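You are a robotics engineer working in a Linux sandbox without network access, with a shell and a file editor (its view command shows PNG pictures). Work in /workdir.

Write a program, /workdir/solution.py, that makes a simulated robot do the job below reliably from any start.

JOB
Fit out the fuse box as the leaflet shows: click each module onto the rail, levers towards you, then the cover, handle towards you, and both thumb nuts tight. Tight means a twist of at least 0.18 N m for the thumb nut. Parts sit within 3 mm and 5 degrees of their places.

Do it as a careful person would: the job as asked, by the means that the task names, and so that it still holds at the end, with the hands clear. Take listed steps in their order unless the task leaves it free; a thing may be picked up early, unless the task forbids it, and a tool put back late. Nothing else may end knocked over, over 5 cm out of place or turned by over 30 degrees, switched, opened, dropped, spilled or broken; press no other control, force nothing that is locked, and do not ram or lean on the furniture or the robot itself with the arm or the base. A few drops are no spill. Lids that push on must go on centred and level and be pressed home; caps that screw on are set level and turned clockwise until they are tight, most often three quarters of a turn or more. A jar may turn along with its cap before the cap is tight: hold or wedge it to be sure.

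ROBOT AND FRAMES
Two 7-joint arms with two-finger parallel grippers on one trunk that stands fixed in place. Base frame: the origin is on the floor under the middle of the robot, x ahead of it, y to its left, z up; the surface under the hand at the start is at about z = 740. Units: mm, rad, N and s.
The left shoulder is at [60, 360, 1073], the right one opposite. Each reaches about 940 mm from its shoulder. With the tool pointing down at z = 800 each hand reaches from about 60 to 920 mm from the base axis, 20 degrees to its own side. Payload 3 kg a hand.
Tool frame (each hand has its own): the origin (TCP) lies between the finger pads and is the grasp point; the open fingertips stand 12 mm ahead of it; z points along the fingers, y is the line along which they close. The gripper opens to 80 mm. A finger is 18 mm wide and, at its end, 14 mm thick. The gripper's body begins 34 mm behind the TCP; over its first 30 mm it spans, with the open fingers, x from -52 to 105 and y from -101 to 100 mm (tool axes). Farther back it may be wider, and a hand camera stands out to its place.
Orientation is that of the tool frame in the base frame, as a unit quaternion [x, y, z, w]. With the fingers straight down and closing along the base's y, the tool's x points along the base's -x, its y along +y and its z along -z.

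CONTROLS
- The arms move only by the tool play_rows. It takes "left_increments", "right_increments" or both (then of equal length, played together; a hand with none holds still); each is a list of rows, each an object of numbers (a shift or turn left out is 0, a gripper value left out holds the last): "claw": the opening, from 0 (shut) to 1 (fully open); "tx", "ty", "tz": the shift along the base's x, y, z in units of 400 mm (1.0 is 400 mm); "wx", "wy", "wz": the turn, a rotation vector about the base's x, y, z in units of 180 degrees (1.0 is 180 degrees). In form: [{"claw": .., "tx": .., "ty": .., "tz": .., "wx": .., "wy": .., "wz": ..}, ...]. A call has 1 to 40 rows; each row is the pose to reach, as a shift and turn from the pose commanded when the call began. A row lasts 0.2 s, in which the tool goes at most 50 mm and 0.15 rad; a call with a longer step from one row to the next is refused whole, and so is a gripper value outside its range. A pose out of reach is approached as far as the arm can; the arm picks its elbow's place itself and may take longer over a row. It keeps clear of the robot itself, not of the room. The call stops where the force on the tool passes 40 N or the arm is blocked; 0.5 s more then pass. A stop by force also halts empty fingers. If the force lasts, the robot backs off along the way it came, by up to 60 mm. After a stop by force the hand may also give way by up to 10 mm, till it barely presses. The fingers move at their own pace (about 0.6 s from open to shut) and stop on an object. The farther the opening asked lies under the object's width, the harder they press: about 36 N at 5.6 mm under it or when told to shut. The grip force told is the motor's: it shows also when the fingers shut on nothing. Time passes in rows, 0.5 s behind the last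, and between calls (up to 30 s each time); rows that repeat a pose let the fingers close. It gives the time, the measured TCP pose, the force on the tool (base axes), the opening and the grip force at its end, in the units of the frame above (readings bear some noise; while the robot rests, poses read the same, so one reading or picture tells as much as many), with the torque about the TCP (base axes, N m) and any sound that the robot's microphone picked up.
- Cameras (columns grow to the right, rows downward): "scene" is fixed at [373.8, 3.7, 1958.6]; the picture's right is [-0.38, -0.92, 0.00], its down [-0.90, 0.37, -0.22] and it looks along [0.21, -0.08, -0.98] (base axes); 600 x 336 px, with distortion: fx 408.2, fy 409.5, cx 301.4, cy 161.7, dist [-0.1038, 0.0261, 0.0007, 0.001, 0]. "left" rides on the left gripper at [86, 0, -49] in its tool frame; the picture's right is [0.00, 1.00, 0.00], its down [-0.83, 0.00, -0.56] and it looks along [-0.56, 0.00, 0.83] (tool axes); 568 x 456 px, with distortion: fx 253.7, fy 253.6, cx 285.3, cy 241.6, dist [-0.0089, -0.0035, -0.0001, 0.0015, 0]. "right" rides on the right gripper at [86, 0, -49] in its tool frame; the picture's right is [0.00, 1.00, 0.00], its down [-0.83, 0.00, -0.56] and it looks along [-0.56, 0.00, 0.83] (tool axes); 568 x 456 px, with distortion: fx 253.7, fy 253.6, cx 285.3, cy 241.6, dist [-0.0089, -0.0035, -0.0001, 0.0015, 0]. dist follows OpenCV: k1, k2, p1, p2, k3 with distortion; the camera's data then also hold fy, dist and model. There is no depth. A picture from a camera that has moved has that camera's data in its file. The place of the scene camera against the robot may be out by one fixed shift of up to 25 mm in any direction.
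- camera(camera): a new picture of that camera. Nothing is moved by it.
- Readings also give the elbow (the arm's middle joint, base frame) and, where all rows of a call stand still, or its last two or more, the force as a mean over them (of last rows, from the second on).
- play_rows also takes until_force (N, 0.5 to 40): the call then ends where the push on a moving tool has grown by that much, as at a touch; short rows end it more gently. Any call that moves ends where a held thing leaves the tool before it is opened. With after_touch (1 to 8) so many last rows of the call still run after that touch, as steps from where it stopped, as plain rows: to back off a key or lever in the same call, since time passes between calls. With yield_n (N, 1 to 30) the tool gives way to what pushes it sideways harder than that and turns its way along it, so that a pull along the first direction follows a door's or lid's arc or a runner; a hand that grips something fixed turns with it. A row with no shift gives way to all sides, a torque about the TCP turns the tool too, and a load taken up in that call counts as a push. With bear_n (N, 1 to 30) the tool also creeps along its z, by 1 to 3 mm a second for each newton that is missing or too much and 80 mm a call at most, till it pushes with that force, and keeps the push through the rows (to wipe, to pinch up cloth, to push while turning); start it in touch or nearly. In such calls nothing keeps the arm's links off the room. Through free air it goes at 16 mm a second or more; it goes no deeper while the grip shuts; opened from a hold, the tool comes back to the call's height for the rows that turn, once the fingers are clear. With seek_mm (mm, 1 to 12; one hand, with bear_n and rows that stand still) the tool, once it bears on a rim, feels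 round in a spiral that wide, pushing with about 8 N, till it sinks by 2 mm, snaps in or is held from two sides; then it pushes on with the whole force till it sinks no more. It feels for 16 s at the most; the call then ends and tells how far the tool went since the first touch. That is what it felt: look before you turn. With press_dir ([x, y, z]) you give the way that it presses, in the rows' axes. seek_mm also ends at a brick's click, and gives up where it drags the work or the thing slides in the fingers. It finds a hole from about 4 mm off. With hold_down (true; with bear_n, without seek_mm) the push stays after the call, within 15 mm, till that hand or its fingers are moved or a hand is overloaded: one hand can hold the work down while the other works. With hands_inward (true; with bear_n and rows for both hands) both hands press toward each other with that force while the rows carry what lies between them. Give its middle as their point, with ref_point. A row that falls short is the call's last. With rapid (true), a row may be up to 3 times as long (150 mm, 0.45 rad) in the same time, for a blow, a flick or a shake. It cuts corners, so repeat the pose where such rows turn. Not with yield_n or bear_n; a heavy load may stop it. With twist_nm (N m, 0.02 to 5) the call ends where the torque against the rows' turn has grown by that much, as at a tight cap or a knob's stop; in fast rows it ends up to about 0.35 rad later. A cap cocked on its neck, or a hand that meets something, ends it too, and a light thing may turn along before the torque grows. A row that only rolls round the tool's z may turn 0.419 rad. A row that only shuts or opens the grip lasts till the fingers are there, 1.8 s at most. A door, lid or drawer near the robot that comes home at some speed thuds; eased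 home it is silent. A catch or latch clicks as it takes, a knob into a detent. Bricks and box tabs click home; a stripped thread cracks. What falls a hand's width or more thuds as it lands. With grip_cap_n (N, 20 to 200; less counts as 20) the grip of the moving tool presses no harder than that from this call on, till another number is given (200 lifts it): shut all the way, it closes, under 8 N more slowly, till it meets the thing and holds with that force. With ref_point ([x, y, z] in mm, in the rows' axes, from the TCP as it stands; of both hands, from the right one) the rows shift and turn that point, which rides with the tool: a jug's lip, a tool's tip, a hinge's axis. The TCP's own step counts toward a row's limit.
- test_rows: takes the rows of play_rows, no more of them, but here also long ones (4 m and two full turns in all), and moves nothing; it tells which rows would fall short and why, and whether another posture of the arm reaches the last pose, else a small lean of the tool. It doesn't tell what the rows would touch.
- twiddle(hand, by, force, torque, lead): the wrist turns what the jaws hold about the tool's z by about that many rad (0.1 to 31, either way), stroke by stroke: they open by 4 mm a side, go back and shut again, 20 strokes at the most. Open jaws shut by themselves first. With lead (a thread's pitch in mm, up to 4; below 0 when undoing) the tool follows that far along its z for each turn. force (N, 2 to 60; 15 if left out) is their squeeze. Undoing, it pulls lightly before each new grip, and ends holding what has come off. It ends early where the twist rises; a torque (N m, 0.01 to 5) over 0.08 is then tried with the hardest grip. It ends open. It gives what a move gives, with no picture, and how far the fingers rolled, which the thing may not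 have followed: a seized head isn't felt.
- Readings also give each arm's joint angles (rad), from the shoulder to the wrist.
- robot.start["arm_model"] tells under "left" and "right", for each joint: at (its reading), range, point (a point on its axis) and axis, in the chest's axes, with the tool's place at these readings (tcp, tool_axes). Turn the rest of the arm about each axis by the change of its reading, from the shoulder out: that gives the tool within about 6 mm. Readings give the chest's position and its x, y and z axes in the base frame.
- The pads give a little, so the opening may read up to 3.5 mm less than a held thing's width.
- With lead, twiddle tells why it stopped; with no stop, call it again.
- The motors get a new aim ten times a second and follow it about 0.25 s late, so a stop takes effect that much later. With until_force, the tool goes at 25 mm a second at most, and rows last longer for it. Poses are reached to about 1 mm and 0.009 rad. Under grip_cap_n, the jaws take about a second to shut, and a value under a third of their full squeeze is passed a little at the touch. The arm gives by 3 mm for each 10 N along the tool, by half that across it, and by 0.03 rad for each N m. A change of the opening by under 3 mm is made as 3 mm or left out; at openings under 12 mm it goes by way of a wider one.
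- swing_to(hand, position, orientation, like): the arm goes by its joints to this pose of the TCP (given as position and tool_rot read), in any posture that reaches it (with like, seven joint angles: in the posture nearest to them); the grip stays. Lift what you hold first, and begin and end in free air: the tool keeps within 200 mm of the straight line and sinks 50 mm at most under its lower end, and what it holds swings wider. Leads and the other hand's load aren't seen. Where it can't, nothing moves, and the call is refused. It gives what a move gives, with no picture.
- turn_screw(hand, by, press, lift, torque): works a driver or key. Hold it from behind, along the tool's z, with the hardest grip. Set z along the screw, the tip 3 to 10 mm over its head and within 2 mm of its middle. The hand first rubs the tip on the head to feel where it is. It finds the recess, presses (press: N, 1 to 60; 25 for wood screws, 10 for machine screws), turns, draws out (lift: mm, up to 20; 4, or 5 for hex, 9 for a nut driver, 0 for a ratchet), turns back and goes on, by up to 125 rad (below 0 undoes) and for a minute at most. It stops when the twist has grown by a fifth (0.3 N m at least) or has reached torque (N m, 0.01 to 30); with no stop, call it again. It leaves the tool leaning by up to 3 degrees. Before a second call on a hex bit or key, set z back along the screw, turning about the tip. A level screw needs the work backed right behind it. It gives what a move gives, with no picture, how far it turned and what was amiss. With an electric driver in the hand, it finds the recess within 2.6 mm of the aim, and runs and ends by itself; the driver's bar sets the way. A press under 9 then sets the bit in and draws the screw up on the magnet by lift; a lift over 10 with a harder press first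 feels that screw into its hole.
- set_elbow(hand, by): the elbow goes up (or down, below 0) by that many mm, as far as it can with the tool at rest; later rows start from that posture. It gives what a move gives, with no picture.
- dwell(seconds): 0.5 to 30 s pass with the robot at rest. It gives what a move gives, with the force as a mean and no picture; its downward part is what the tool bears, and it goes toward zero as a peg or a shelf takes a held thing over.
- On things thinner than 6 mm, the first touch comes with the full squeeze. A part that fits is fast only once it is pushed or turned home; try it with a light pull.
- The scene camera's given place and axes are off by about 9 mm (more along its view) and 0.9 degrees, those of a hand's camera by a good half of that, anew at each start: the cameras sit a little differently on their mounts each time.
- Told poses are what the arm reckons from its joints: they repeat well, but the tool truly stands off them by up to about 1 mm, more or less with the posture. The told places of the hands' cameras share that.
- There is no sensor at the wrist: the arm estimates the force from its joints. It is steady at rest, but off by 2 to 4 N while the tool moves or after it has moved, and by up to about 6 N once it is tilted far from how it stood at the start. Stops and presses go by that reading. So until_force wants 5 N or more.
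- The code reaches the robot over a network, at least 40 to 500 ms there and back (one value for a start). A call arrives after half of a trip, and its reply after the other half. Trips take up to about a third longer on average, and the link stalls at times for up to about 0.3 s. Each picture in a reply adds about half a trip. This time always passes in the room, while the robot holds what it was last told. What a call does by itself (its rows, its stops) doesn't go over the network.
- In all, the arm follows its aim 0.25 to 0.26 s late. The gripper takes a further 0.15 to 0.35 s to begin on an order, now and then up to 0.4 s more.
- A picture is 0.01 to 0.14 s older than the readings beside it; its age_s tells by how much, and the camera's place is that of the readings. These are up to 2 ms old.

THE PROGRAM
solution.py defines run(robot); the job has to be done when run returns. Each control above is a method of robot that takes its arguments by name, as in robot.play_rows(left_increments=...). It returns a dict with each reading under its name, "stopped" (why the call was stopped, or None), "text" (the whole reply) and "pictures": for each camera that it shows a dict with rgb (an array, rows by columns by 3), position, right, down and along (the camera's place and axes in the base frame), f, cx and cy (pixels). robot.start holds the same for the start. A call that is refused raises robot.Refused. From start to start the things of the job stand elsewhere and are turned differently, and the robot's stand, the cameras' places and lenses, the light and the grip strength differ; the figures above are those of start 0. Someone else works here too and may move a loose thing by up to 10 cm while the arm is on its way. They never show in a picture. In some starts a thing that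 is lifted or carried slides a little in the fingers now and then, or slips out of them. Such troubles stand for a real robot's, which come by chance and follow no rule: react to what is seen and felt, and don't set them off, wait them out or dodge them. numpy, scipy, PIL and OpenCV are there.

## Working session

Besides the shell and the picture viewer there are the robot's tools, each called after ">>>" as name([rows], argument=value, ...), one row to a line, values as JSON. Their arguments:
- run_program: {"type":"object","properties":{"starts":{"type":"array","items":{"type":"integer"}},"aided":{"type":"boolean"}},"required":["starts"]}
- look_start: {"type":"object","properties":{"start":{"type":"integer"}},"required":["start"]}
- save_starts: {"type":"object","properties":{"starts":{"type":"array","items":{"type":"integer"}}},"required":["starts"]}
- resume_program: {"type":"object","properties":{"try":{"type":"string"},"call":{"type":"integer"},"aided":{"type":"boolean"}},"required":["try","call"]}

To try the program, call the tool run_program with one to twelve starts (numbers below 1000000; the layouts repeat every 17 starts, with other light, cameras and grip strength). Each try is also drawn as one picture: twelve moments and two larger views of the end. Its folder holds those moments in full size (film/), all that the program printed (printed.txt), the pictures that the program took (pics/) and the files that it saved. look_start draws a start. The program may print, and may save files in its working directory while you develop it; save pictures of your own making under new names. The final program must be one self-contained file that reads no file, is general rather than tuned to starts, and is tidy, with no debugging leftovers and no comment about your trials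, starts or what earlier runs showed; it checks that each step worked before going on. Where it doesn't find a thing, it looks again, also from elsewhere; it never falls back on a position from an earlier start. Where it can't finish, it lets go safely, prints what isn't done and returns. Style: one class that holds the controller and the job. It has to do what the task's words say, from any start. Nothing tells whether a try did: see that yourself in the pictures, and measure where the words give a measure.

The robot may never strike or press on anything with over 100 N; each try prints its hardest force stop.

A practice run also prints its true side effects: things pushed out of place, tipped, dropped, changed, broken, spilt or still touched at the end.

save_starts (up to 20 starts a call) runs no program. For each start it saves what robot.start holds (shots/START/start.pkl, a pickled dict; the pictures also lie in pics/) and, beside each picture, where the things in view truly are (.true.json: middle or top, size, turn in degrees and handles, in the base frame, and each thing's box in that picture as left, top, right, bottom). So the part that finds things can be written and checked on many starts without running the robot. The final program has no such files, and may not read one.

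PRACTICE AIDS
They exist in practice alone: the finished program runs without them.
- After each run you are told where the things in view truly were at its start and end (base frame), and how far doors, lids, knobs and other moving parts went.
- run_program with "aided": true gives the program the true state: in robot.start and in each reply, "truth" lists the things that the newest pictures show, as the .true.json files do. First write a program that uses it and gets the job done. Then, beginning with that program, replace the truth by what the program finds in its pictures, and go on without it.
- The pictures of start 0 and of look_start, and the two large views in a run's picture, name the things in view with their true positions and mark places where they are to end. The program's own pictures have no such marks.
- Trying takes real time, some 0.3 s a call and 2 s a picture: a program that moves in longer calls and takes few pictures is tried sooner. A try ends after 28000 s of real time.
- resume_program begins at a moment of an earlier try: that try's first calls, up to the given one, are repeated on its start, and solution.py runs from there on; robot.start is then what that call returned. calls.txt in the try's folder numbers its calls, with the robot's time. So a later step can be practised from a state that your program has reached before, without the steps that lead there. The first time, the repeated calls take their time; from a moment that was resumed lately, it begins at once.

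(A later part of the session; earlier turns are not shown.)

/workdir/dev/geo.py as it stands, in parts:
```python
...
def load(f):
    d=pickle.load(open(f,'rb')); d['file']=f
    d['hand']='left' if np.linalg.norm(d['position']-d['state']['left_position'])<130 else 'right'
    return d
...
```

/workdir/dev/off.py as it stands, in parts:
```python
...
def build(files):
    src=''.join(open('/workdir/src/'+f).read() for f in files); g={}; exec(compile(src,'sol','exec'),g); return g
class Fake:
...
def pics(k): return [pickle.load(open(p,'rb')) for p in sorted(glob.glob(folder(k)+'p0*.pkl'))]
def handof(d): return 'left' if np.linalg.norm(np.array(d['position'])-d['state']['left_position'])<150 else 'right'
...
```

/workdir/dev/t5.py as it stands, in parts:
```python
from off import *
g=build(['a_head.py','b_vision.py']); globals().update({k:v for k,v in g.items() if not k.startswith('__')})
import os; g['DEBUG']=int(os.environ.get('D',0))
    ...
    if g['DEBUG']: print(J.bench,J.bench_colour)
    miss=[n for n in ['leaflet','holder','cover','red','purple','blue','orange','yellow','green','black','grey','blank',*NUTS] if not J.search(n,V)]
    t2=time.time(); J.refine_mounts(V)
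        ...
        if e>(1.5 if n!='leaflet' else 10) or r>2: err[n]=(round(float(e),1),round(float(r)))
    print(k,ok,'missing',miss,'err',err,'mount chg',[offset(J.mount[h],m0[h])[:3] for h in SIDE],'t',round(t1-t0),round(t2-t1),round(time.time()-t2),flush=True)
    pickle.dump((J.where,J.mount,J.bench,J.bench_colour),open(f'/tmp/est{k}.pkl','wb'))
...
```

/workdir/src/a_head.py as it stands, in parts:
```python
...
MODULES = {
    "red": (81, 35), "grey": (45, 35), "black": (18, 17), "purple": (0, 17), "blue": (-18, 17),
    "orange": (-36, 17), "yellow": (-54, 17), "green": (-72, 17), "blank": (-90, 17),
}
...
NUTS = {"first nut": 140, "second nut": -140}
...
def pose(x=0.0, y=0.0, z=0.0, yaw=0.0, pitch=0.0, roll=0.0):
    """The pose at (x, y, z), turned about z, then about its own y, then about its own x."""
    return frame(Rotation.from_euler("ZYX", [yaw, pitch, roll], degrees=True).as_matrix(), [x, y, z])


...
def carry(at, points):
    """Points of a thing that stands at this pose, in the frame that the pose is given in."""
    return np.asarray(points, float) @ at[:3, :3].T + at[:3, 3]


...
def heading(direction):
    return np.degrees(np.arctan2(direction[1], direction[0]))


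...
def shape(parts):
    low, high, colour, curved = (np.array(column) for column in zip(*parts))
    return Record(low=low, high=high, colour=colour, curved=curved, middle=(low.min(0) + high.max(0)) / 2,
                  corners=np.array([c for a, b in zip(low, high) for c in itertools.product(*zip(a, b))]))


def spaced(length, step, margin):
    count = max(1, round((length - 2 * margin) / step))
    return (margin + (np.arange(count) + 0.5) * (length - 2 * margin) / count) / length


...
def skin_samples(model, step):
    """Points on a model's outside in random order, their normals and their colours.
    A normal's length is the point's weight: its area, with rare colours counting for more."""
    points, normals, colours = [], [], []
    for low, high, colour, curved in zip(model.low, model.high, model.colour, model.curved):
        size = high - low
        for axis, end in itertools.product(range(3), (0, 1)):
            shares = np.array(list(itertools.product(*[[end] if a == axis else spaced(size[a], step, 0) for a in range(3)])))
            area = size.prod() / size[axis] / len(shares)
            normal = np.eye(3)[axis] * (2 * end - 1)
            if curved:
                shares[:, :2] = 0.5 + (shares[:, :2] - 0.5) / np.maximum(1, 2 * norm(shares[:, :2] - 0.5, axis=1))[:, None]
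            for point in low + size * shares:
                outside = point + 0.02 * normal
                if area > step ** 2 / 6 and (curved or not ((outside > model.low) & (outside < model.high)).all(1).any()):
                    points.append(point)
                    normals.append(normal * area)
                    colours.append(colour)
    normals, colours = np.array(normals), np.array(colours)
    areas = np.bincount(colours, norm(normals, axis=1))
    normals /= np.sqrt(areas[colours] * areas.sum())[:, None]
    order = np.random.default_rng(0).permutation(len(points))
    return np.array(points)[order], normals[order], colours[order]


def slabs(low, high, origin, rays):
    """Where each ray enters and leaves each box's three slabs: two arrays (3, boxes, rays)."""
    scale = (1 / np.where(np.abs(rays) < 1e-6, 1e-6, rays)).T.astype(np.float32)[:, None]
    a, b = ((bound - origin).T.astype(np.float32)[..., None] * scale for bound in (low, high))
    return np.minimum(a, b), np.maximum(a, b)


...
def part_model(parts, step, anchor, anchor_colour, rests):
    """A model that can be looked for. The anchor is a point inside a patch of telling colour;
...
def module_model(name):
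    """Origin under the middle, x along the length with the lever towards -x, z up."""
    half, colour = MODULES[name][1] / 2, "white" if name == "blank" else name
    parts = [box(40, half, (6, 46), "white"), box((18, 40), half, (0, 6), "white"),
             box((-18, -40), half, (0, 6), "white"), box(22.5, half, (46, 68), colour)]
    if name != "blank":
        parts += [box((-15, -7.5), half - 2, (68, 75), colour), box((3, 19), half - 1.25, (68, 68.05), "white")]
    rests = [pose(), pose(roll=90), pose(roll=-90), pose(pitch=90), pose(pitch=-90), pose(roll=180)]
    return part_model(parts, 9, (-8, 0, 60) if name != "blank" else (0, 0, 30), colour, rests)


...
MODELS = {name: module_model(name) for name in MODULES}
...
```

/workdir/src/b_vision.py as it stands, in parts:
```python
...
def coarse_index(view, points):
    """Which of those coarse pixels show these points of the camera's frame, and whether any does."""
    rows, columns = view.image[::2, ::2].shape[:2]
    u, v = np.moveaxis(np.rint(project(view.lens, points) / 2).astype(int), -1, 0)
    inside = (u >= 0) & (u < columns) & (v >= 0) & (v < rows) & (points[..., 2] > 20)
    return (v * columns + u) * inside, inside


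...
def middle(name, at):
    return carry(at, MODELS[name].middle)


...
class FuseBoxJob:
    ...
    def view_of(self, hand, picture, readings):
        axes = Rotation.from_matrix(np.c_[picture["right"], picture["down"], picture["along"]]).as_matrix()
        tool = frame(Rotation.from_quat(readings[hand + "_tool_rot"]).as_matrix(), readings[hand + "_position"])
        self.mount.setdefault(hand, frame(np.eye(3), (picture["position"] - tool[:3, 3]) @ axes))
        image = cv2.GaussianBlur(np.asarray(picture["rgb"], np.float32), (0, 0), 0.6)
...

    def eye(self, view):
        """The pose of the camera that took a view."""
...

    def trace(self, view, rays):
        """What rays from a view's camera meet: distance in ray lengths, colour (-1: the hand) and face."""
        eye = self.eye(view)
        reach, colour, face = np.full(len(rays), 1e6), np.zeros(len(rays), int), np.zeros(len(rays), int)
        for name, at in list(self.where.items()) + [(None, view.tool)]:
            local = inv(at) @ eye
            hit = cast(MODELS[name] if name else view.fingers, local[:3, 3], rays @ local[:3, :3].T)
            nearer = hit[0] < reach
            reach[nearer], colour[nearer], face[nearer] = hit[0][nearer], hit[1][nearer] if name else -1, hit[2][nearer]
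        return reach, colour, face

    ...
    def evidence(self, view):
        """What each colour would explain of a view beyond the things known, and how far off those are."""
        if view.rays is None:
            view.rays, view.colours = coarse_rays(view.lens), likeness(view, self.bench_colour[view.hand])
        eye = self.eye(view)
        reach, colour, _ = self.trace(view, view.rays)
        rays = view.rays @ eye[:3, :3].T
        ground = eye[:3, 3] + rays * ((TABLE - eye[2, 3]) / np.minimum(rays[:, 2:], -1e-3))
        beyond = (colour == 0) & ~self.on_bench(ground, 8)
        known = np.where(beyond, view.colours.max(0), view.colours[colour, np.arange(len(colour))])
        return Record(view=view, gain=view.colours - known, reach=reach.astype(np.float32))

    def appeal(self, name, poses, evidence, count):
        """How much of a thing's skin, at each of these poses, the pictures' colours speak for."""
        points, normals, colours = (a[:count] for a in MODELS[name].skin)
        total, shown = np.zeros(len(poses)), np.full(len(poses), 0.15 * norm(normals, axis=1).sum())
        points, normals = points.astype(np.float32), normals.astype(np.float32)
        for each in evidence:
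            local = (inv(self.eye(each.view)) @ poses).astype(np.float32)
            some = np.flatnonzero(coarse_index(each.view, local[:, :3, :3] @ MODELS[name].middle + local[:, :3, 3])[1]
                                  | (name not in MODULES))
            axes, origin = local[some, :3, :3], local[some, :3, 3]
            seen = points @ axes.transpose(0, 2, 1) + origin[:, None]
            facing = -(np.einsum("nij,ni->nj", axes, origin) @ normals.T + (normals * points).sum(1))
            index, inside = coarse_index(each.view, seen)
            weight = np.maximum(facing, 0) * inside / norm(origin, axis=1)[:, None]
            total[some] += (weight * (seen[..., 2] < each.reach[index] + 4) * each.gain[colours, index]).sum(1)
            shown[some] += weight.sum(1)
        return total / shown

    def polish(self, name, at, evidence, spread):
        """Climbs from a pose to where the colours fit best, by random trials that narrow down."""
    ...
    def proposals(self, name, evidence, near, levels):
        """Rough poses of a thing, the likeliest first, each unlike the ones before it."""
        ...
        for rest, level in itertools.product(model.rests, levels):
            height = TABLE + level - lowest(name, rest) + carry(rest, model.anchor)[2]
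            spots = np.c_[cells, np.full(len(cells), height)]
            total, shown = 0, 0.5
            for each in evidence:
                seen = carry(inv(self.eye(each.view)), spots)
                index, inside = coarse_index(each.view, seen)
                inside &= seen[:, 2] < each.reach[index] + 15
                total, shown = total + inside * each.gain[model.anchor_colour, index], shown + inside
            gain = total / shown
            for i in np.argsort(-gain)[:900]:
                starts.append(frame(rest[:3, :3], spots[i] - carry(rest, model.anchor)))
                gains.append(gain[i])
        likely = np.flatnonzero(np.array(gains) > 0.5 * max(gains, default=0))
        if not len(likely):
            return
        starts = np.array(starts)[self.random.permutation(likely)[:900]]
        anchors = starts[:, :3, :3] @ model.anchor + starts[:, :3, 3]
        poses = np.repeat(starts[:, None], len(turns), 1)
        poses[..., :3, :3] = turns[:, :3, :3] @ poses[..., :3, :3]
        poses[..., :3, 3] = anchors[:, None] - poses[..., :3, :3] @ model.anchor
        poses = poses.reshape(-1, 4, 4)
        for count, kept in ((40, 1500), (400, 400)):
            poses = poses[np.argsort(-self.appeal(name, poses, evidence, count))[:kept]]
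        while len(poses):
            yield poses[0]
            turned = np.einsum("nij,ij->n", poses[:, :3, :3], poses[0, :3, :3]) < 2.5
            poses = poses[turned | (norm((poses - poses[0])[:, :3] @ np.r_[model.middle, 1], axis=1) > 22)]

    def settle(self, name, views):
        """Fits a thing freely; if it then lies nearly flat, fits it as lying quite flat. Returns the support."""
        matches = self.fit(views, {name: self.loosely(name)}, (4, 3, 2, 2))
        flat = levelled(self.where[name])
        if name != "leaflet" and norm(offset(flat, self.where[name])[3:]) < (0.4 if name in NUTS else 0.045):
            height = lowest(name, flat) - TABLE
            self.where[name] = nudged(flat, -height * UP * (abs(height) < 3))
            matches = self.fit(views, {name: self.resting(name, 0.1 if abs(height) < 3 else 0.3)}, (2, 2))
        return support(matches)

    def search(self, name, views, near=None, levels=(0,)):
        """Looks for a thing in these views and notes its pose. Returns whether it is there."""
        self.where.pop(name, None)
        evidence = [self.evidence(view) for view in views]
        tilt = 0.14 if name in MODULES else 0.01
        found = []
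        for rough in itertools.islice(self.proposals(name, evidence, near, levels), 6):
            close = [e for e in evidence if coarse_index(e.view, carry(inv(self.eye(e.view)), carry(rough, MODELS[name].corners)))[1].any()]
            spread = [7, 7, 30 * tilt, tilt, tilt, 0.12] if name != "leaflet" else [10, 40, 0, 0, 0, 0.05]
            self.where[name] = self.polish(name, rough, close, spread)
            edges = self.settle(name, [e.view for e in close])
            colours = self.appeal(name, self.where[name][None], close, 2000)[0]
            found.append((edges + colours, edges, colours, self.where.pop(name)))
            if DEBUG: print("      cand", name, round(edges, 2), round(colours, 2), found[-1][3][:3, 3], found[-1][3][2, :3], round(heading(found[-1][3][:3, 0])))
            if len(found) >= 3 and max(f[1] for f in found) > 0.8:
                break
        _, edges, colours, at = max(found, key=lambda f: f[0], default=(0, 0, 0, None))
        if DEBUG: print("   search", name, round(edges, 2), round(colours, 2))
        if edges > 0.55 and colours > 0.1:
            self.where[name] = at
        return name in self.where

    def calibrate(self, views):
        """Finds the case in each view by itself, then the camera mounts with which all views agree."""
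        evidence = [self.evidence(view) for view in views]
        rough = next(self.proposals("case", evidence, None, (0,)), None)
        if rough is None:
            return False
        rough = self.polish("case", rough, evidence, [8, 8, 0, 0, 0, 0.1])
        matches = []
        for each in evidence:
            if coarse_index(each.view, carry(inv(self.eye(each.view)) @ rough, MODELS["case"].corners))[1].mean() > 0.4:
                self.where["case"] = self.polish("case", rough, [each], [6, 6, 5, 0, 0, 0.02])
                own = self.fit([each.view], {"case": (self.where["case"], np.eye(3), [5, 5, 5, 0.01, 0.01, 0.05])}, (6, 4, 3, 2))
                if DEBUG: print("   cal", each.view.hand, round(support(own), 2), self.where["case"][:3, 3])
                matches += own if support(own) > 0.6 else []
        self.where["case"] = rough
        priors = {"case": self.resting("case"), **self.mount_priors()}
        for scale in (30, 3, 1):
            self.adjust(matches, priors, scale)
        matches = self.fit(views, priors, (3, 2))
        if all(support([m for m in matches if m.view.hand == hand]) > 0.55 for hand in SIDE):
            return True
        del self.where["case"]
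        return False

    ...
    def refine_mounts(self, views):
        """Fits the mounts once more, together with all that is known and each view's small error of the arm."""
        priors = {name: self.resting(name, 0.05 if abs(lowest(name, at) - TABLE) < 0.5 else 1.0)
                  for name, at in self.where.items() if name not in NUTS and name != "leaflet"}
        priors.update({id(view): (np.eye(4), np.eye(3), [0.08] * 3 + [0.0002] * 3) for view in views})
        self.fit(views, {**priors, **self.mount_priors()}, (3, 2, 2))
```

```bash
cd /workdir/src; python3 - <<'E'
s=open('b_vision.py').read()
s=s.replace("gain=view.colours - known,","gain=2 * (view.colours - np.maximum(known, 0.5)),")
s=s.replace("total + inside * each.gain[model.anchor_colour, index]","total + inside * np.maximum(each.gain[model.anchor_colour, index], -0.5)")
open('b_vision.py','w').write(s)
s=open('a_head.py').read()
s=s.replace('''    return part_model(parts, 9, (-8, 0, 60) if name != "blank" else (0, 0, 30), colour, rests)''','''    anchor = ((0, 0, 34), "white") if name in ("blank", "black", "grey") else ((-8, 0, 60), colour)
    return part_model(parts, 9, *anchor, rests)''')
open('a_head.py','w').write(s)
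s=open('b_vision.py').read()
s=s.replace("if edges > 0.55 and colours > 0.1:","if edges > (0.55 if name != 'holder' else 0.2) and colours > -0.1:")
open('b_vision.py','w').write(s)
E
cd ../dev; sed -i "s/'green','black','grey'/'green','holder','grey','black'/" t5.py; export OMP_NUM_THREADS=1 OPENBLAS_NUM_THREADS=1; D=1 python3 -m cProfile -o /tmp/prof t5.py 22 | grep -v "cal "; python3 -c "
import pstats; pstats.Stats('/tmp/prof').sort_stats('cumtime').print_stats(22)" | cut -c1-130 | tail -26
```

```text
[[1080.  470.]
 [ 340.  470.]
 [ 290.  400.]
 [ 300. -800.]
 [1020. -800.]
 [1080. -660.]
 [1100.  440.]] {'left': array([ 97.71, 110.86,  86.17], dtype=float32), 'right': array([ 90.79, 107.05,  83.66], dtype=float32)}
      cand leaflet 0.99 0.27 [ 870.17 -169.8   740.41] [-0.49 -0.    0.87] 0
      cand leaflet 0.99 0.27 [ 870.18 -169.78  740.39] [-0.49 -0.    0.87] 0
      cand leaflet 0.99 0.27 [ 870.16 -169.8   740.41] [-0.49 -0.    0.87] 0
   search leaflet 0.99 0.27
      cand holder 0.46 0.12 [615.19 154.52 739.87] [-0. -0.  1.] -167
      cand holder 0.3 0.15 [625.01 159.39 740.02] [0. 0. 1.] 105
      cand holder 0.3 0.12 [624.08 158.82 739.98] [0. 0. 1.] -79
      cand holder 0.36 0.14 [624.34 160.59 740.05] [-0.  0.  1.] 104
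      cand holder 0.4 0.09 [618.12 158.82 740.1 ] [-0.  0.  1.] 12
      cand holder 0.34 0.12 [619.24 156.97 740.05] [-0.  0.  1.] -80
   search holder 0.46 0.12
      cand cover 0.86 0.55 [ 801.36 -594.25  740.39] [-0. -0.  1.] -64
      cand cover 0.86 0.55 [ 801.36 -594.25  740.39] [-0. -0.  1.] -64
      cand cover 0.86 0.55 [ 801.36 -594.25  740.39] [-0. -0.  1.] -64
   search cover 0.86 0.55
      cand red 0.82 0.46 [808.31 131.09 756.76] [ 0.   -1.    0.07] 105
      cand red 0.75 0.35 [808.19 130.99 756.72] [-0.    1.    0.07] -75
      cand red 0.29 0.25 [807.04 138.61 748.91] [-0.36  0.9   0.25] -57
   search red 0.82 0.46
      cand purple 0.85 0.21 [680.67 146.38 746.29] [ 0.01 -0.    1.  ] 13
      cand purple 0.74 0.03 [680.82 146.44 746.36] [-0. -0.  1.] -167
      cand purple 0.34 -0.05 [667.68 165.18 743.25] [ 0.06 -0.16  0.99] 144
   search purple 0.85 0.21
      cand blue 0.87 0.4 [581.02  60.41 746.52] [0.01 0.   1.  ] 13
      cand blue 0.83 0.23 [580.98  60.42 746.54] [-0. -0.  1.] -167
      cand blue 0.58 0.35 [582.28  58.17 746.61] [ 0.02 -0.05  1.  ] 7
   search blue 0.87 0.4
      cand orange 0.75 0.16 [543.84 224.06 746.51] [0. 0. 1.] 12
      cand orange 0.66 0.01 [543.89 223.58 746.39] [0. 0. 1.] -168
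      cand orange 0.46 0.04 [540.76 228.47 746.35] [-0.06  0.11  0.99] 1
      cand orange 0.41 -0.06 [516.77 178.03 765.55] [-0.84  0.23  0.5 ] 97
      cand orange 0.31 -0.09 [541.38 228.02 745.44] [-0.31 -0.01  0.95] -133
      cand orange 0.22 -0.09 [574.39 291.47 795.75] [-0.95 -0.09 -0.3 ] 89
   search orange 0.75 0.16
      cand yellow 0.76 0.21 [671.08 188.96 746.26] [0.01 0.   1.  ] 12
      cand yellow 0.67 0.05 [671.08 188.88 746.32] [-0.01  0.    1.  ] -167
      cand yellow 0.66 0.21 [671.08 188.56 746.01] [0. 0. 1.] 11
      cand yellow 0.29 -0.09 [673.89 179.51 743.6 ] [-0.08  0.17  0.98] -97
      cand yellow 0.67 0.21 [671.45 186.08 746.24] [ 0.01 -0.05  1.  ] 14
      cand yellow 0.31 -0.12 [711.34 202.72 774.32] [-0.94 -0.09  0.32] 179
   search yellow 0.76 0.21
      cand green 0.76 0.06 [553.28 183.2  746.14] [ 0. -0.  1.] 13
      cand green 0.38 -0.15 [539.21 175.64 744.54] [-0.08 -0.02  1.  ] -102
      cand green 0.71 -0.06 [553.29 183.24 746.19] [-0. -0.  1.] -167
      cand green 0.32 -0.05 [524.13 170.18 749.06] [-0.37  0.26  0.89] 93
      cand green 0.39 -0.13 [527.1  204.27 740.32] [0.26 0.04 0.96] 134
      cand green 0.59 0.05 [554.37 187.93 745.86] [0.04 0.07 1.  ] 8
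   search green 0.76 0.06
      cand holder 0.31 0.3 [627.41 160.16 740.  ] [ 0. -0.  1.] 101
      cand holder 0.46 0.29 [617.09 155.   739.87] [-0.  0.  1.] -167
      cand holder 0.34 0.29 [616.43 157.42 740.02] [-0.  0.  1.] -79
      cand holder 0.54 0.26 [620.25 156.25 739.87] [-0.  0.  1.] 12
      cand holder 0.35 0.29 [616.6  157.3  740.02] [-0.  0.  1.] -79
      cand holder 0.34 0.29 [623.99 160.37 740.  ] [-0. -0.  1.] 104
   search holder 0.54 0.26
      cand grey 0.8 0.51 [681.03 311.68 765.36] [0.22 0.97 0.01] -141
      cand grey 0.86 0.55 [681.01 311.7  765.37] [-0.22 -0.97  0.01] 39
      cand grey 0.25 0.46 [652.93 302.4  776.29] [-0.18  0.94 -0.29] -173
   search grey 0.86 0.55
      cand black 0.42 0.3 [580.13 298.33 756.62] [-0.29  0.96 -0.07] 100
      cand black 0.28 0.35 [577.46 297.97 760.16] [ 0.27 -0.92 -0.29] -79
      cand black 0.35 0.23 [589.18 304.45 756.98] [ 0.19 -0.98  0.03] -178
      cand black 0.34 0.22 [589.31 304.58 757.62] [-0.19  0.98  0.01] 2
      cand black 0.3 0.31 [622.38 304.23 763.46] [ 0.29  0.91 -0.31] -83
      cand black 0.34 0.33 [576.61 300.35 761.65] [-0.25  0.92 -0.3 ] 93
   search black 0.42 0.3
      cand blank 0.56 0.71 [625.53 303.76 757.85] [-0.3  -0.95 -0.01] 98
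      cand blank 0.54 0.72 [625.45 303.7  757.57] [0.3  0.95 0.  ] -81
      cand blank 0.34 0.61 [577.83 323.13 743.54] [ 0.45 -0.85  0.29] -159
      cand blank 0.24 0.55 [571.79 282.84 759.63] [ 0.28 -0.9  -0.33] -49
      cand blank 0.28 0.54 [573.35 279.37 769.45] [-0.05  0.89 -0.45] 133
      cand blank 0.26 0.59 [626.79 295.57 753.94] [ 0.34  0.93 -0.11] -103
   search blank 0.56 0.71
      cand first nut 0.27 0.05 [602.18 267.76 735.89] [0. 0. 1.] 6
      cand first nut 0.0 0.0 [534.95 222.47 740.  ] [-0. -0.  1.] 7
      cand first nut 0.0 -0.0 [ 752.31 -130.53  752.8 ] [-0.  1.  0.] -10
      cand first nut 0.45 -0.01 [635.75 335.32 743.32] [0. 0. 1.] 3
      cand first nut 0.0 0.02 [671.92 190.09 752.8 ] [ 0.  1. -0.] 11
      cand first nut 0.0 0.01 [695.86 192.28 740.  ] [0. 0. 1.] -1
   search first nut 0.45 -0.01
      cand second nut 0.27 0.06 [603.59 267.84 735.75] [-0.  0.  1.] -1
      cand second nut 0.0 0.0 [532.57 218.27 740.  ] [0. 0. 1.] 5
      cand second nut 0.0 0.0 [ 754.02 -130.7   752.8 ] [0. 1. 0.] -2
      cand second nut 0.55 -0.03 [636.44 333.68 744.16] [-0. -0.  1.] 0
      cand second nut 0.0 0.02 [671.17 189.98 752.8 ] [ 0.  1. -0.] 11
      cand second nut 0.0 0.01 [696.05 192.13 740.  ] [0. 0. 1.] -2
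   search second nut 0.55 -0.03
22 True missing ['black', 'first nut', 'second nut'] err {'grey': (6.0, 99), 'blank': (9.9, 96)} mount chg [array([-0.56,  0.24, -0.49]), array([-0.53,  0.18,  0.1 ])] t 5 117 7

   ncalls  tottime  percall  cumtime  percall filename:lineno(function)
    379/1    0.005    0.000  130.803  130.803 {built-in method builtins.exec}
        1    0.004    0.004  130.803  130.803 t5.py:1(<module>)
       15    0.011    0.001  116.985    7.799 sol:558(search)
     4336    2.777    0.001  104.045    0.024 sol:344(trace)
    42348    5.387    0.000  100.088    0.002 sol:148(cast)
   334439   73.943    0.000   73.943    0.000 {method 'reduce' of 'numpy.ufunc' objects}
      123    0.048    0.000   72.158    0.587 sol:454(fit)
     4358    1.541    0.000   68.518    0.016 sol:377(match_edges)
       72    0.003    0.000   62.585    0.869 sol:548(settle)
      224    0.646    0.003   42.073    0.188 sol:470(evidence)
   107433    0.090    0.000   36.501    0.000 {method 'min' of 'numpy.ndarray' objects}
   103433    0.076    0.000   36.223    0.000 {method 'max' of 'numpy.ndarray' objects}
    60828    5.504    0.000   18.902    0.000 sol:141(slabs)
   182484   12.926    0.000   13.024    0.000 sol:144(<genexpr>)
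      860    5.506    0.006   12.471    0.015 sol:482(appeal)
       84    0.083    0.001    7.130    0.085 sol:500(polish)
       89    0.393    0.004    6.968    0.078 sol:512(proposals)
        1    0.000    0.000    6.723    6.723 sol:607(refine_mounts)
    18144    2.375    0.000    6.612    0.000 sol:279(coarse_index)
        1    0.001    0.001    5.030    5.030 sol:580(calibrate)
```

View /tmp/a.png

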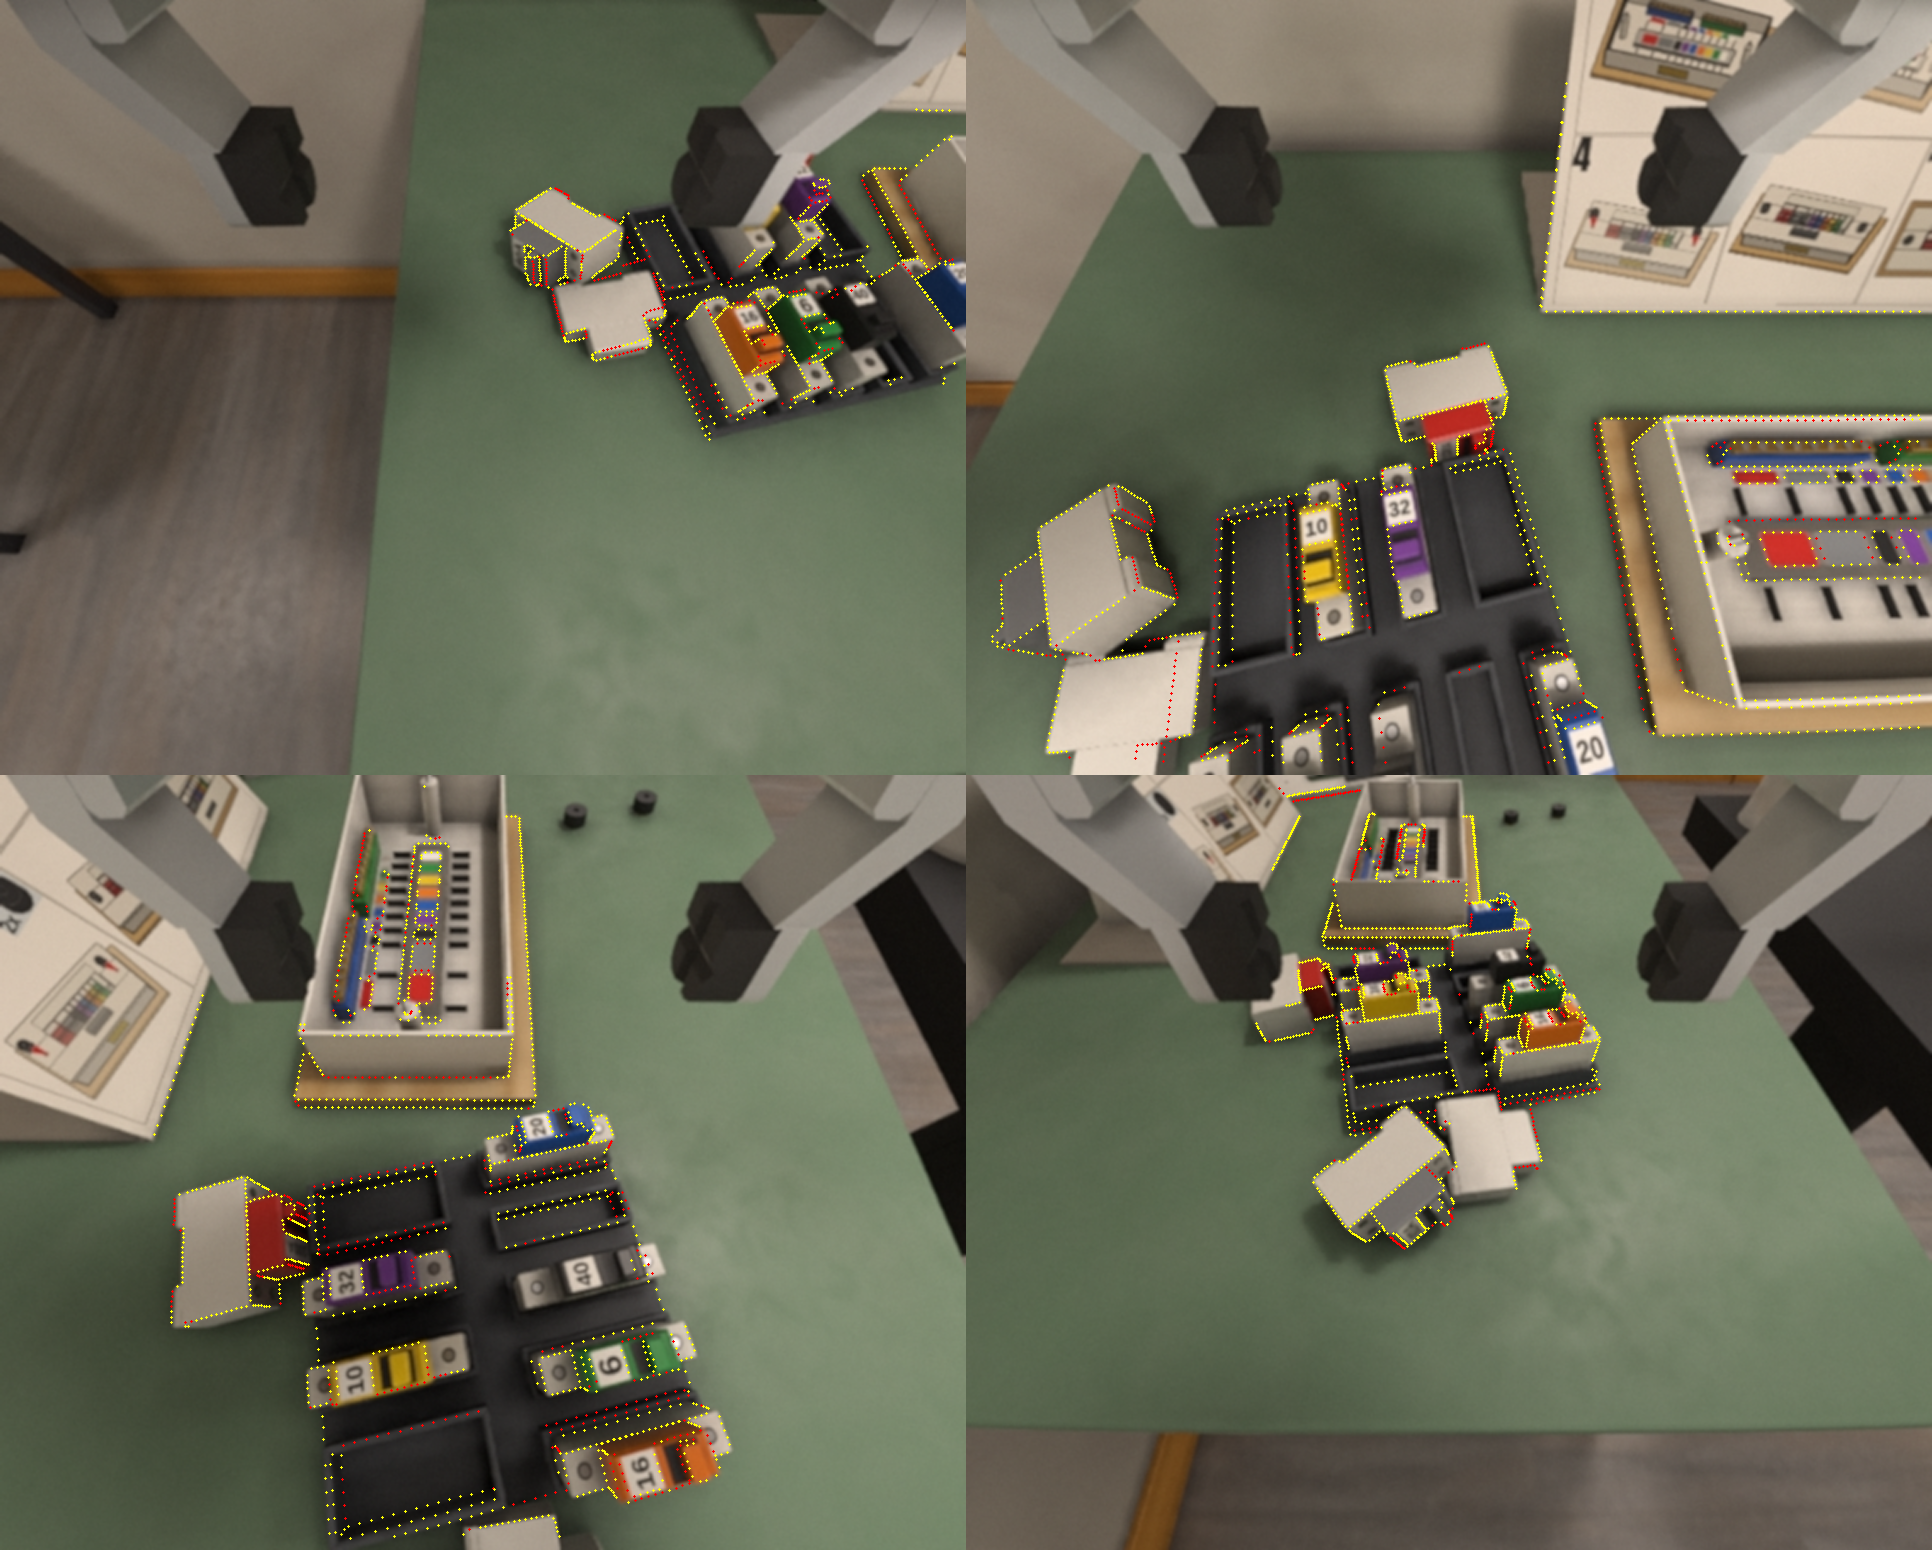

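```bash
cd /workdir/src; python3 - <<'E'
s=open('a_head.py').read()
a=s.index('def slabs'); b=s.index('def gap')
s=s[:a]+'''def slabs(low, high, origin, scales):
    """Where rays (given by their components' reciprocals) enter and leave boxes, for each axis."""
    a, b = (np.ascontiguousarray((bound - origin).T, np.float32)[..., None] * scales[:, None] for bound in (low, high))
    return np.minimum(a, b), np.maximum(a, b)


def cast(model, origin, rays):
    """The rays that meet a model: their numbers, and each hit's distance in ray lengths, colour and face."""
    scales = np.ascontiguousarray(1 / np.where(rays == 0, 1e-9, rays).T, np.float32)
    enter, leave = slabs(*model.bounds[:, None], origin, scales)
    near = np.flatnonzero(np.maximum(enter.max(0), 0) < leave.min(0))
    if not len(near):
        return near, near, near, near
    enter, leave = slabs(model.low, model.high, origin, scales.take(near, 1))
    flat = rays[near, :2]
    for i in np.flatnonzero(model.curved):
        radius = (model.high[i, 0] - model.low[i, 0]) / 2
        away = origin[:2] - model.low[i, :2] - radius
        a, b = (flat ** 2).sum(1) + 1e-9, flat @ away
        square = b * b - a * (away @ away - radius ** 2)
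        root = np.sqrt(np.maximum(square, 0))
        enter[:2, i], leave[:2, i] = np.where(square > 0, (-b - root) / a, np.inf), (root - b) / a
    hits = enter.max(0)
    hits[(hits > leave.min(0)) | (hits < 0)] = np.inf
    part, each = hits.argmin(0), np.arange(len(near))
    return near, hits[part, each], model.colour[part], enter[:, part, each].argmax(0)


'''+s[b:]
s=s.replace('''    return Record(low=low, high=high, colour=colour, curved=curved, middle=(low.min(0) + high.max(0)) / 2,
''','''    bounds = np.array([low.min(0), high.max(0)])
    return Record(low=low, high=high, colour=colour, curved=curved, bounds=bounds, middle=bounds.mean(0),
''')
open('a_head.py','w').write(s)
s=open('b_vision.py').read()
s=s.replace('''            hit = cast(MODELS[name] if name else view.fingers, local[:3, 3], rays @ local[:3, :3].T)
            nearer = hit[0] < reach
            reach[nearer], colour[nearer], face[nearer] = hit[0][nearer], hit[1][nearer] if name else -1, hit[2][nearer]
''','''            which, far, tint, side = cast(MODELS[name] if name else view.fingers, local[:3, 3], rays @ local[:3, :3].T)
            nearer = far < reach[which]
            which = which[nearer]
            reach[which], colour[which], face[which] = far[nearer], tint[nearer] if name else -1, side[nearer]
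''')
s=s.replace("shown = np.zeros(len(poses)), np.full(len(poses), 0.15 * norm(normals, axis=1).sum())","shown = np.zeros(len(poses)), np.full(len(poses), 0.5)")
s=s.replace("shown[some] += weight.sum(1)\n        return total / shown","shown[some] += inside.mean(1)\n        return total / shown / (norm(normals, axis=1).sum() / 4)")
open('b_vision.py','w').write(s)
E
cd ../dev; cat > t6.py <<'E'
from off import *
g=build(['a_head.py','b_vision.py']); globals().update({k:v for k,v in g.items() if not k.startswith('__')}); g['DEBUG']=1
k=22;P=pics(k); J=FuseBoxJob(Fake({})); V=[J.view_of(handof(d),d,d['state']) for d in P]
G,_,_=pickle.load(open(f'/tmp/gt{k}.pkl','rb')); J.where,J.mount,J.bench,J.bench_colour=pickle.load(open(f'/tmp/est{k}.pkl','rb'))
t=time.time(); E=[J.evidence(v) for v in V]; print(time.time()-t)
for n in NUTS:
    print(G[n][:3,3],J.appeal(n,G[n][None],E,400))
    for e in E:
        i,ins=coarse_index(e.view,carry(inv(J.eye(e.view))@G[n],[0,0,9])); 
        if ins: print(e.view.colours[:4,i],e.gain[2,i],e.reach[i])
E
python3 t6.py
```

```text
0.847273588180542
[ 436.96 -381.88  740.07] [-0.38]
[0.2  0.02 0.71 0.01] 0.42184174 1e+06
[0.14 0.02 0.55 0.01] 0.10869789 1e+06
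[0.04 0.41 0.89 0.02] 0.77135885 1e+06
[0.11 0.26 0.84 0.03] 0.6834513 91.48542
[0.04 0.18 0.96 0.02] 0.91193414 1e+06
[0.03 0.75 0.62 0.03] 0.24898005 1e+06
[ 519.55 -354.54  739.48] [-0.33]
[0.13 0.04 0.81 0.01] 0.62372816 1e+06
[0.2  0.01 0.26 0.01] -0.48364586 1e+06
[0.03 0.42 0.88 0.03] 0.7545614 1e+06
[0.06 0.17 0.96 0.02] 0.9127104 1e+06
[0.04 0.13 0.97 0.02] 0.93451464 1e+06
[0.04 0.17 0.96 0.02] 0.9161923 1e+06
[0.04 0.74 0.66 0.03] 0.31271994 1e+06
```

```bash
cd /workdir/src; python3 - <<'E'
s=open('a_head.py').read()
a=s.index('    points, normals, colours = [], [], []\n'); b=s.index('    normals, colours = np.array(normals), np.array(colours)')
s=s[:a]+'''    points, normals, colours = [], [], []
    for low, high, colour, curved in zip(model.low, model.high, model.colour, model.curved):
        size = high - low
        for axis, end in itertools.product(range(3), (0, 1)):
            shares = list(itertools.product(*[[end] if a == axis else spaced(size[a], step, 0) for a in range(3)]))
            area = size.prod() / size[axis] / len(shares)
            for share in np.array(shares, float):
                normal, outward = np.eye(3)[axis] * (2 * end - 1), np.r_[2 * share[:2] - 1, 0]
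                if curved:
                    share[:2] = 0.5 + outward[:2] / max(1.15, 1.15 * norm(outward)) / 2
                    normal = normal if axis == 2 else outward / norm(outward)
                point = low + size * share
                covered = ((point + 0.02 * normal > model.low) & (point + 0.02 * normal < model.high)).all(1).any()
                if area > step ** 2 / 6 and (curved or not covered):
                    points.append(point)
                    normals.append(normal * area)
                    colours.append(colour)
'''+s[b:]
open('a_head.py','w').write(s)
s=open('b_vision.py').read()
s=s.replace('''            weight = np.maximum(facing, 0) * inside / norm(origin, axis=1)[:, None]
''','''            distance = norm(axes @ MODELS[name].middle + origin, axis=1)
            trust = np.minimum(1, (300 / distance) ** 2)
            weight = np.maximum(facing, 0) * inside * (trust / distance)[:, None]
''').replace("shown[some] += inside.mean(1)","shown[some] += inside.mean(1) * trust")
a=s.index("        while len(poses):\n"); b=s.index("    def settle")
s=s[:a]+'''        taken = []
        while len(poses):
            yield poses[0]
            taken.append(middle(name, poses[0]))
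            places = poses[:, :3] @ np.r_[model.middle, 1]
            turned = poses[:, :3, 2 if name in MODULES else 0] @ poses[0, :3, 2 if name in MODULES else 0] < 0.8
            turned |= np.abs(poses[:, :3, 0] @ poses[0, :3, 0]) < 0.8
            crowded = (norm(places[:, None] - taken, axis=2) < 45).sum(1) >= 4
            poses = poses[(turned | (norm(places - taken[-1], axis=1) > 20)) & ~crowded]

'''+s[b:]
a=s.index("    def search"); b=s.index("    def calibrate")
s=s[:a]+'''    def judge(self, name, evidence):
        """Settles a thing as it is noted, a module also with its lever the other way; keeps the better."""
        edges = self.settle(name, [each.view for each in evidence])
        ways = [self.where[name]] + ([self.where[name] @ pose(yaw=180)] if name in MODULES else [])
        colours = self.appeal(name, np.array(ways), evidence, 2000)
        if colours.argmax():
            self.where[name] = ways[1]
            edges = self.settle(name, [each.view for each in evidence])
        return Record(at=self.where.pop(name), edges=edges, colours=colours.max())

    def search(self, name, views, near=None, levels=(0,), enough=0.65):
        """Looks for a thing in these views and notes its pose. Returns whether it is there."""
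        self.where.pop(name, None)
        evidence = [self.evidence(view) for view in views]
        tilt = 0.1 if name in MODULES else 0.0
        spread = [7, 7, 30 * tilt, tilt, tilt, 0.12] if name != "leaflet" else [10, 40, 0, 0, 0, 0.05]
        found = []
        for rough in itertools.islice(self.proposals(name, evidence, near, levels), 8):
            corners = carry(rough, MODELS[name].corners)
            close = sorted(evidence, key=lambda each: norm(self.eye(each.view)[:3, 3] - corners.mean(0)))
            close = [each for each in close if coarse_index(each.view, carry(inv(self.eye(each.view)), corners))[1].mean() > 0.3][:6]
            self.where[name] = self.polish(name, rough, close, spread)
            found.append(self.judge(name, close))
            if DEBUG: f = found[-1]; print("      cand", name, round(f.edges, 2), round(f.colours, 2), f.at[:3, 3], f.at[2, :3], round(heading(f.at[:3, 0])))
            if len(found) >= 2 and max(f.edges for f in found) > 0.8:
                break
        found = [f for f in found if f.edges > enough and f.colours > -0.05]
        if found:
            self.where[name] = max(found, key=lambda f: f.edges + f.colours / 2).at
        return bool(found)

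'''+s[b:]
s=s.replace('''if name not in NUTS and name != "leaflet"}''','''if name in (*MODULES, "case", "cover")}''')
open('b_vision.py','w').write(s)
s=open('../dev/t5.py').read()
s=s.replace("    miss=[n for n in","    J.search('leaflet',V); J.search('holder',V,enough=0.2)\n    miss=[n for n in").replace("['leaflet','holder','cover','red','purple','blue','orange','yellow','green','holder','grey','black','blank',*NUTS] if not J.search(n,V)]","['cover','red','purple','blue','orange','yellow','green','grey','blank','black',*NUTS] if not J.search(n,V)]\n    J.search('holder',V,enough=0.2); miss1=miss; miss=[n for n in miss if not J.search(n,V)]").replace("'missing',miss","'missing',miss1,miss")
open('../dev/t5.py','w').write(s)
E
cd ../dev; export OMP_NUM_THREADS=1 OPENBLAS_NUM_THREADS=1; D=1 python3 t5.py 22 | grep -v "cal "
```

```text
[[1080.  470.]
 [ 340.  470.]
 [ 290.  400.]
 [ 300. -800.]
 [1020. -800.]
 [1080. -660.]
 [1100.  440.]] {'left': array([ 97.71, 110.86,  86.17], dtype=float32), 'right': array([ 90.79, 107.05,  83.66], dtype=float32)}
      cand leaflet 0.98 0.32 [ 870.46 -169.03  740.22] [-0.49 -0.01  0.87] -1
      cand leaflet 0.98 0.32 [ 870.27 -169.05  740.43] [-0.49 -0.01  0.87] -1
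      cand holder 0.47 0.24 [619.41 156.01 739.96] [0. 0. 1.] -168
      cand holder 0.28 0.25 [625.05 158.97 739.99] [ 0. -0.  1.] 105
      cand holder 0.29 0.21 [617.14 154.1  740.  ] [-0. -0.  1.] -81
      cand holder 0.34 0.21 [623.03 157.89 740.01] [-0. -0.  1.] 11
      cand holder 0.35 0.19 [616.83 167.95 740.01] [-0. -0.  1.] 99
      cand holder 0.17 0.11 [622.09 128.96 740.02] [0. 0. 1.] -43
      cand cover 0.88 0.77 [ 801.34 -594.25  740.4 ] [-0.  0.  1.] -64
      cand cover 0.89 0.77 [ 801.34 -594.25  740.4 ] [-0.  0.  1.] -64
      cand red 0.82 0.66 [808.45 131.11 756.59] [ 0.   -1.    0.06] 105
      cand red 0.85 0.66 [808.36 131.03 756.89] [ 0.   -1.    0.06] 105
      cand purple 0.82 0.19 [680.07 146.38 746.41] [0. 0. 1.] 12
      cand purple 0.33 -0.09 [639.08 186.84 770.43] [-0.97  0.1   0.23] -18
      cand blue 0.88 0.3 [580.81  60.33 745.92] [0.01 0.   1.  ] 13
      cand blue 0.31 -0.03 [622.69  69.62 771.15] [-0.96  0.09  0.26] -150
      cand orange 0.72 0.23 [543.91 224.27 746.65] [0. 0. 1.] 13
      cand orange 0.38 -0.05 [535.16 227.19 741.64] [-0.22  0.15  0.96] -8
      cand orange 0.34 -0.13 [525.45 165.18 771.52] [-0.97 -0.05  0.25] 63
      cand orange 0.21 -0.1 [571.54 291.2  792.16] [-0.96 -0.03 -0.29] 82
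      cand orange 0.28 -0.16 [526.98 207.73 746.53] [ 0.07 -0.05  1.  ] -106
      cand orange 0.23 -0.04 [600.6  278.99 781.94] [-0.94 -0.33 -0.08] 122
      cand yellow 0.76 0.25 [670.69 189.04 746.75] [0. 0. 1.] 12
      cand yellow 0.32 -0.11 [673.72 172.65 742.95] [-0.06  0.21  0.98] -111
      cand yellow 0.42 -0.05 [647.47 131.51 780.7 ] [-0.98 -0.11  0.16] 41
      cand yellow 0.33 -0.13 [671.29 174.7  739.24] [0.05 0.14 0.99] -76
      cand yellow 0.31 -0.19 [661.29 244.96 781.23] [ 0.97 -0.23 -0.08] -158
      cand yellow 0.22 -0.19 [701.89 212.23 773.77] [ 0.94 -0.16 -0.29] -129
      cand yellow 0.11 -0.3 [676.02  90.7  769.14] [ 0.99  0.17 -0.01] 164
      cand yellow 0.25 -0.33 [696.38  93.8  777.43] [0.95 0.29 0.06] -167
      cand green 0.79 0.11 [553.18 183.21 746.16] [ 0. -0.  1.] 13
      cand green 0.35 -0.17 [534.72 169.22 743.52] [ 0.03 -0.1   0.99] -103
      cand green 0.36 -0.17 [531.57 193.44 741.58] [0.07 0.15 0.99] 106
      cand green 0.44 0.04 [543.56 196.12 746.11] [-0.03  0.22  0.98] 32
      cand green 0.29 -0.29 [508.5  183.34 729.24] [-0.09 -0.91  0.41] -69
      cand green 0.28 -0.12 [579.92 300.71 753.72] [ 0.04  0.95 -0.32] 8
      cand green 0.19 0.12 [624.78 284.1  736.82] [ 0.41 -0.91  0.05] 104
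      cand green 0.78 0.07 [552.8  183.56 745.82] [0. 0. 1.] 12
      cand grey 0.86 0.65 [681.   311.71 765.32] [-0.22 -0.97  0.01] 39
      cand grey 0.86 0.65 [681.   311.71 765.31] [-0.22 -0.97  0.01] 39
      cand blank 0.86 0.91 [625.79 301.1  751.6 ] [0.08 1.   0.01] -82
      cand blank 0.3 0.77 [580.79 326.55 750.11] [-0.08  1.   -0.  ] 26
      cand black 0.35 0.12 [995.26  44.07 753.07] [ 0.1   0.99 -0.1 ] 10
      cand black 0.3 0.06 [ 961.61 -384.58  773.16] [-0.93 -0.2   0.32] 116
      cand black 0.4 0.12 [ 967.8  -384.34  750.6 ] [-0.37  0.88  0.3 ] 171
      cand black 0.45 0.1 [992.04  44.96 755.65] [-0.11 -0.99 -0.1 ] -171
      cand black 0.44 0.12 [ 963.37 -386.14  756.39] [ 0.41 -0.85  0.34] -9
      cand black 0.49 0.13 [ 963.74 -386.73  761.02] [ 0.92 -0.16  0.37] -56
      cand black 0.32 0.13 [ 966.43 -384.07  769.77] [-0.94 -0.19  0.29] 105
      cand black 0.42 0.11 [ 986.05 -383.37  749.02] [ 0.37 -0.87  0.31] -9
      cand first nut 0.0 0.04 [560.87  75.02 752.8 ] [-0.  1.  0.] 5
      cand first nut 0.0 0.09 [518.22 221.96 752.8 ] [ 0.  1. -0.] 13
      cand first nut 0.0 0.04 [552.07  69.07 749.45] [ 0.  1. -0.] -5
      cand first nut 0.0 0.05 [607.07  80.17 752.8 ] [0. 1. 0.] 13
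      cand first nut 0.53 0.17 [ 521.35 -348.32  752.78] [ 0.  1. -0.] -10
      cand first nut 0.17 0.07 [645.1  146.97 752.8 ] [ 0.  1. -0.] 6
      cand first nut 0.0 0.08 [572.53 237.89 752.8 ] [0. 1. 0.] 11
      cand first nut 0.0 0.07 [638.76 183.68 743.64] [-0. -0.  1.] 4
      cand second nut 0.0 0.05 [562.57  75.41 752.8 ] [0. 1. 0.] 6
      cand second nut 0.0 0.07 [521.2  221.83 752.8 ] [-0.  1.  0.] 6
      cand second nut 0.0 0.04 [556.7   68.09 749.72] [0. 1. 0.] 10
      cand second nut 0.0 0.01 [600.09  80.28 744.32] [0. 1. 0.] 14
      cand second nut 0.53 0.18 [ 521.4  -348.48  752.78] [ 0.  1. -0.] -11
      cand second nut 0.2 0.04 [650.51 147.59 752.8 ] [0. 1. 0.] 6
      cand second nut 0.47 0.09 [573.86 238.86 752.8 ] [-0.  1.  0.] 8
      cand second nut 0.0 0.03 [640.17 185.83 740.  ] [-0. -0.  1.] -14
      cand holder 0.61 0.44 [618.85 155.3  739.92] [-0.  0.  1.] -167
      cand holder 0.3 0.4 [625.44 160.1  737.32] [ 0.02 -0.05  1.  ] 105
      cand holder 0.66 0.39 [618.57 154.69 739.81] [0. 0. 1.] 13
      cand holder 0.32 0.39 [622.16 158.36 740.01] [0. 0. 1.] -78
      cand holder 0.44 0.38 [621.27 162.02 739.99] [ 0. -0.  1.] 105
      cand black 0.36 0.12 [995.38  44.05 753.04] [ 0.1   0.99 -0.1 ] 9
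      cand black 0.37 0.09 [ 961.25 -385.93  775.69] [0.93 0.17 0.32] -66
      cand black 0.22 0.11 [ 975.21 -383.92  750.39] [ 0.36 -0.89  0.28] -8
      cand black 0.33 0.1 [992.66  45.12 749.38] [-0.25 -0.97  0.02] -175
      cand black 0.46 0.13 [ 964.9  -383.24  748.61] [-0.3   0.9   0.33] 173
      cand black 0.56 0.12 [ 967.02 -388.51  765.17] [ 0.92 -0.16  0.36] -58
      cand black 0.34 0.12 [ 963.12 -386.84  757.12] [-0.23  0.93  0.28] 175
      cand black 0.2 0.09 [ 984.37 -381.53  741.51] [ 0.31 -0.94  0.15] -9
      cand first nut 0.54 0.16 [ 521.39 -348.33  752.78] [ 0.  1. -0.] -10
      cand first nut 0.0 0.03 [540.31 223.4  740.  ] [0. 0. 1.] 10
      cand first nut 0.45 0.03 [ 438.58 -375.09  752.8 ] [0. 1. 0.] -6
      cand first nut 0.0 -0.02 [584.43 194.7  752.8 ] [0. 1. 0.] 9
      cand first nut 0.0 0.0 [ 751.5 -143.7  752.8] [-0.  1.  0.] 2
      cand first nut 0.36 0.01 [639.54 336.11 740.  ] [ 0. -0.  1.] 0
      cand first nut 0.34 0.01 [728.65 120.37 740.  ] [-0. -0.  1.] -3
      cand second nut 0.55 0.16 [ 521.43 -348.59  752.78] [ 0.  1. -0.] -12
      cand second nut 0.0 0.0 [540.17 220.4  740.  ] [-0. -0.  1.] 10
      cand second nut 0.46 0.03 [ 438.89 -375.13  752.8 ] [ 0.  1. -0.] -7
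      cand second nut 0.0 -0.02 [584.3  194.62 752.8 ] [ 0.  1. -0.] 10
      cand second nut 0.0 0.0 [ 751.7  -144.06  752.8 ] [0. 1. 0.] 0
      cand second nut 0.07 0.01 [639.8  330.26 740.  ] [ 0. -0.  1.] 3
      cand second nut 0.52 0.01 [728.46 122.   739.99] [ 0. -0.  1.] 1
22 True missing ['black', 'first nut', 'second nut'] ['black', 'first nut', 'second nut'] err {'grey': (5.7, 99), 'blank': (4.9, 93)} mount chg [array([-0.54, -0.02, -0.25]), array([-0.48,  0.18,  0.17])] t 2 31 1
```

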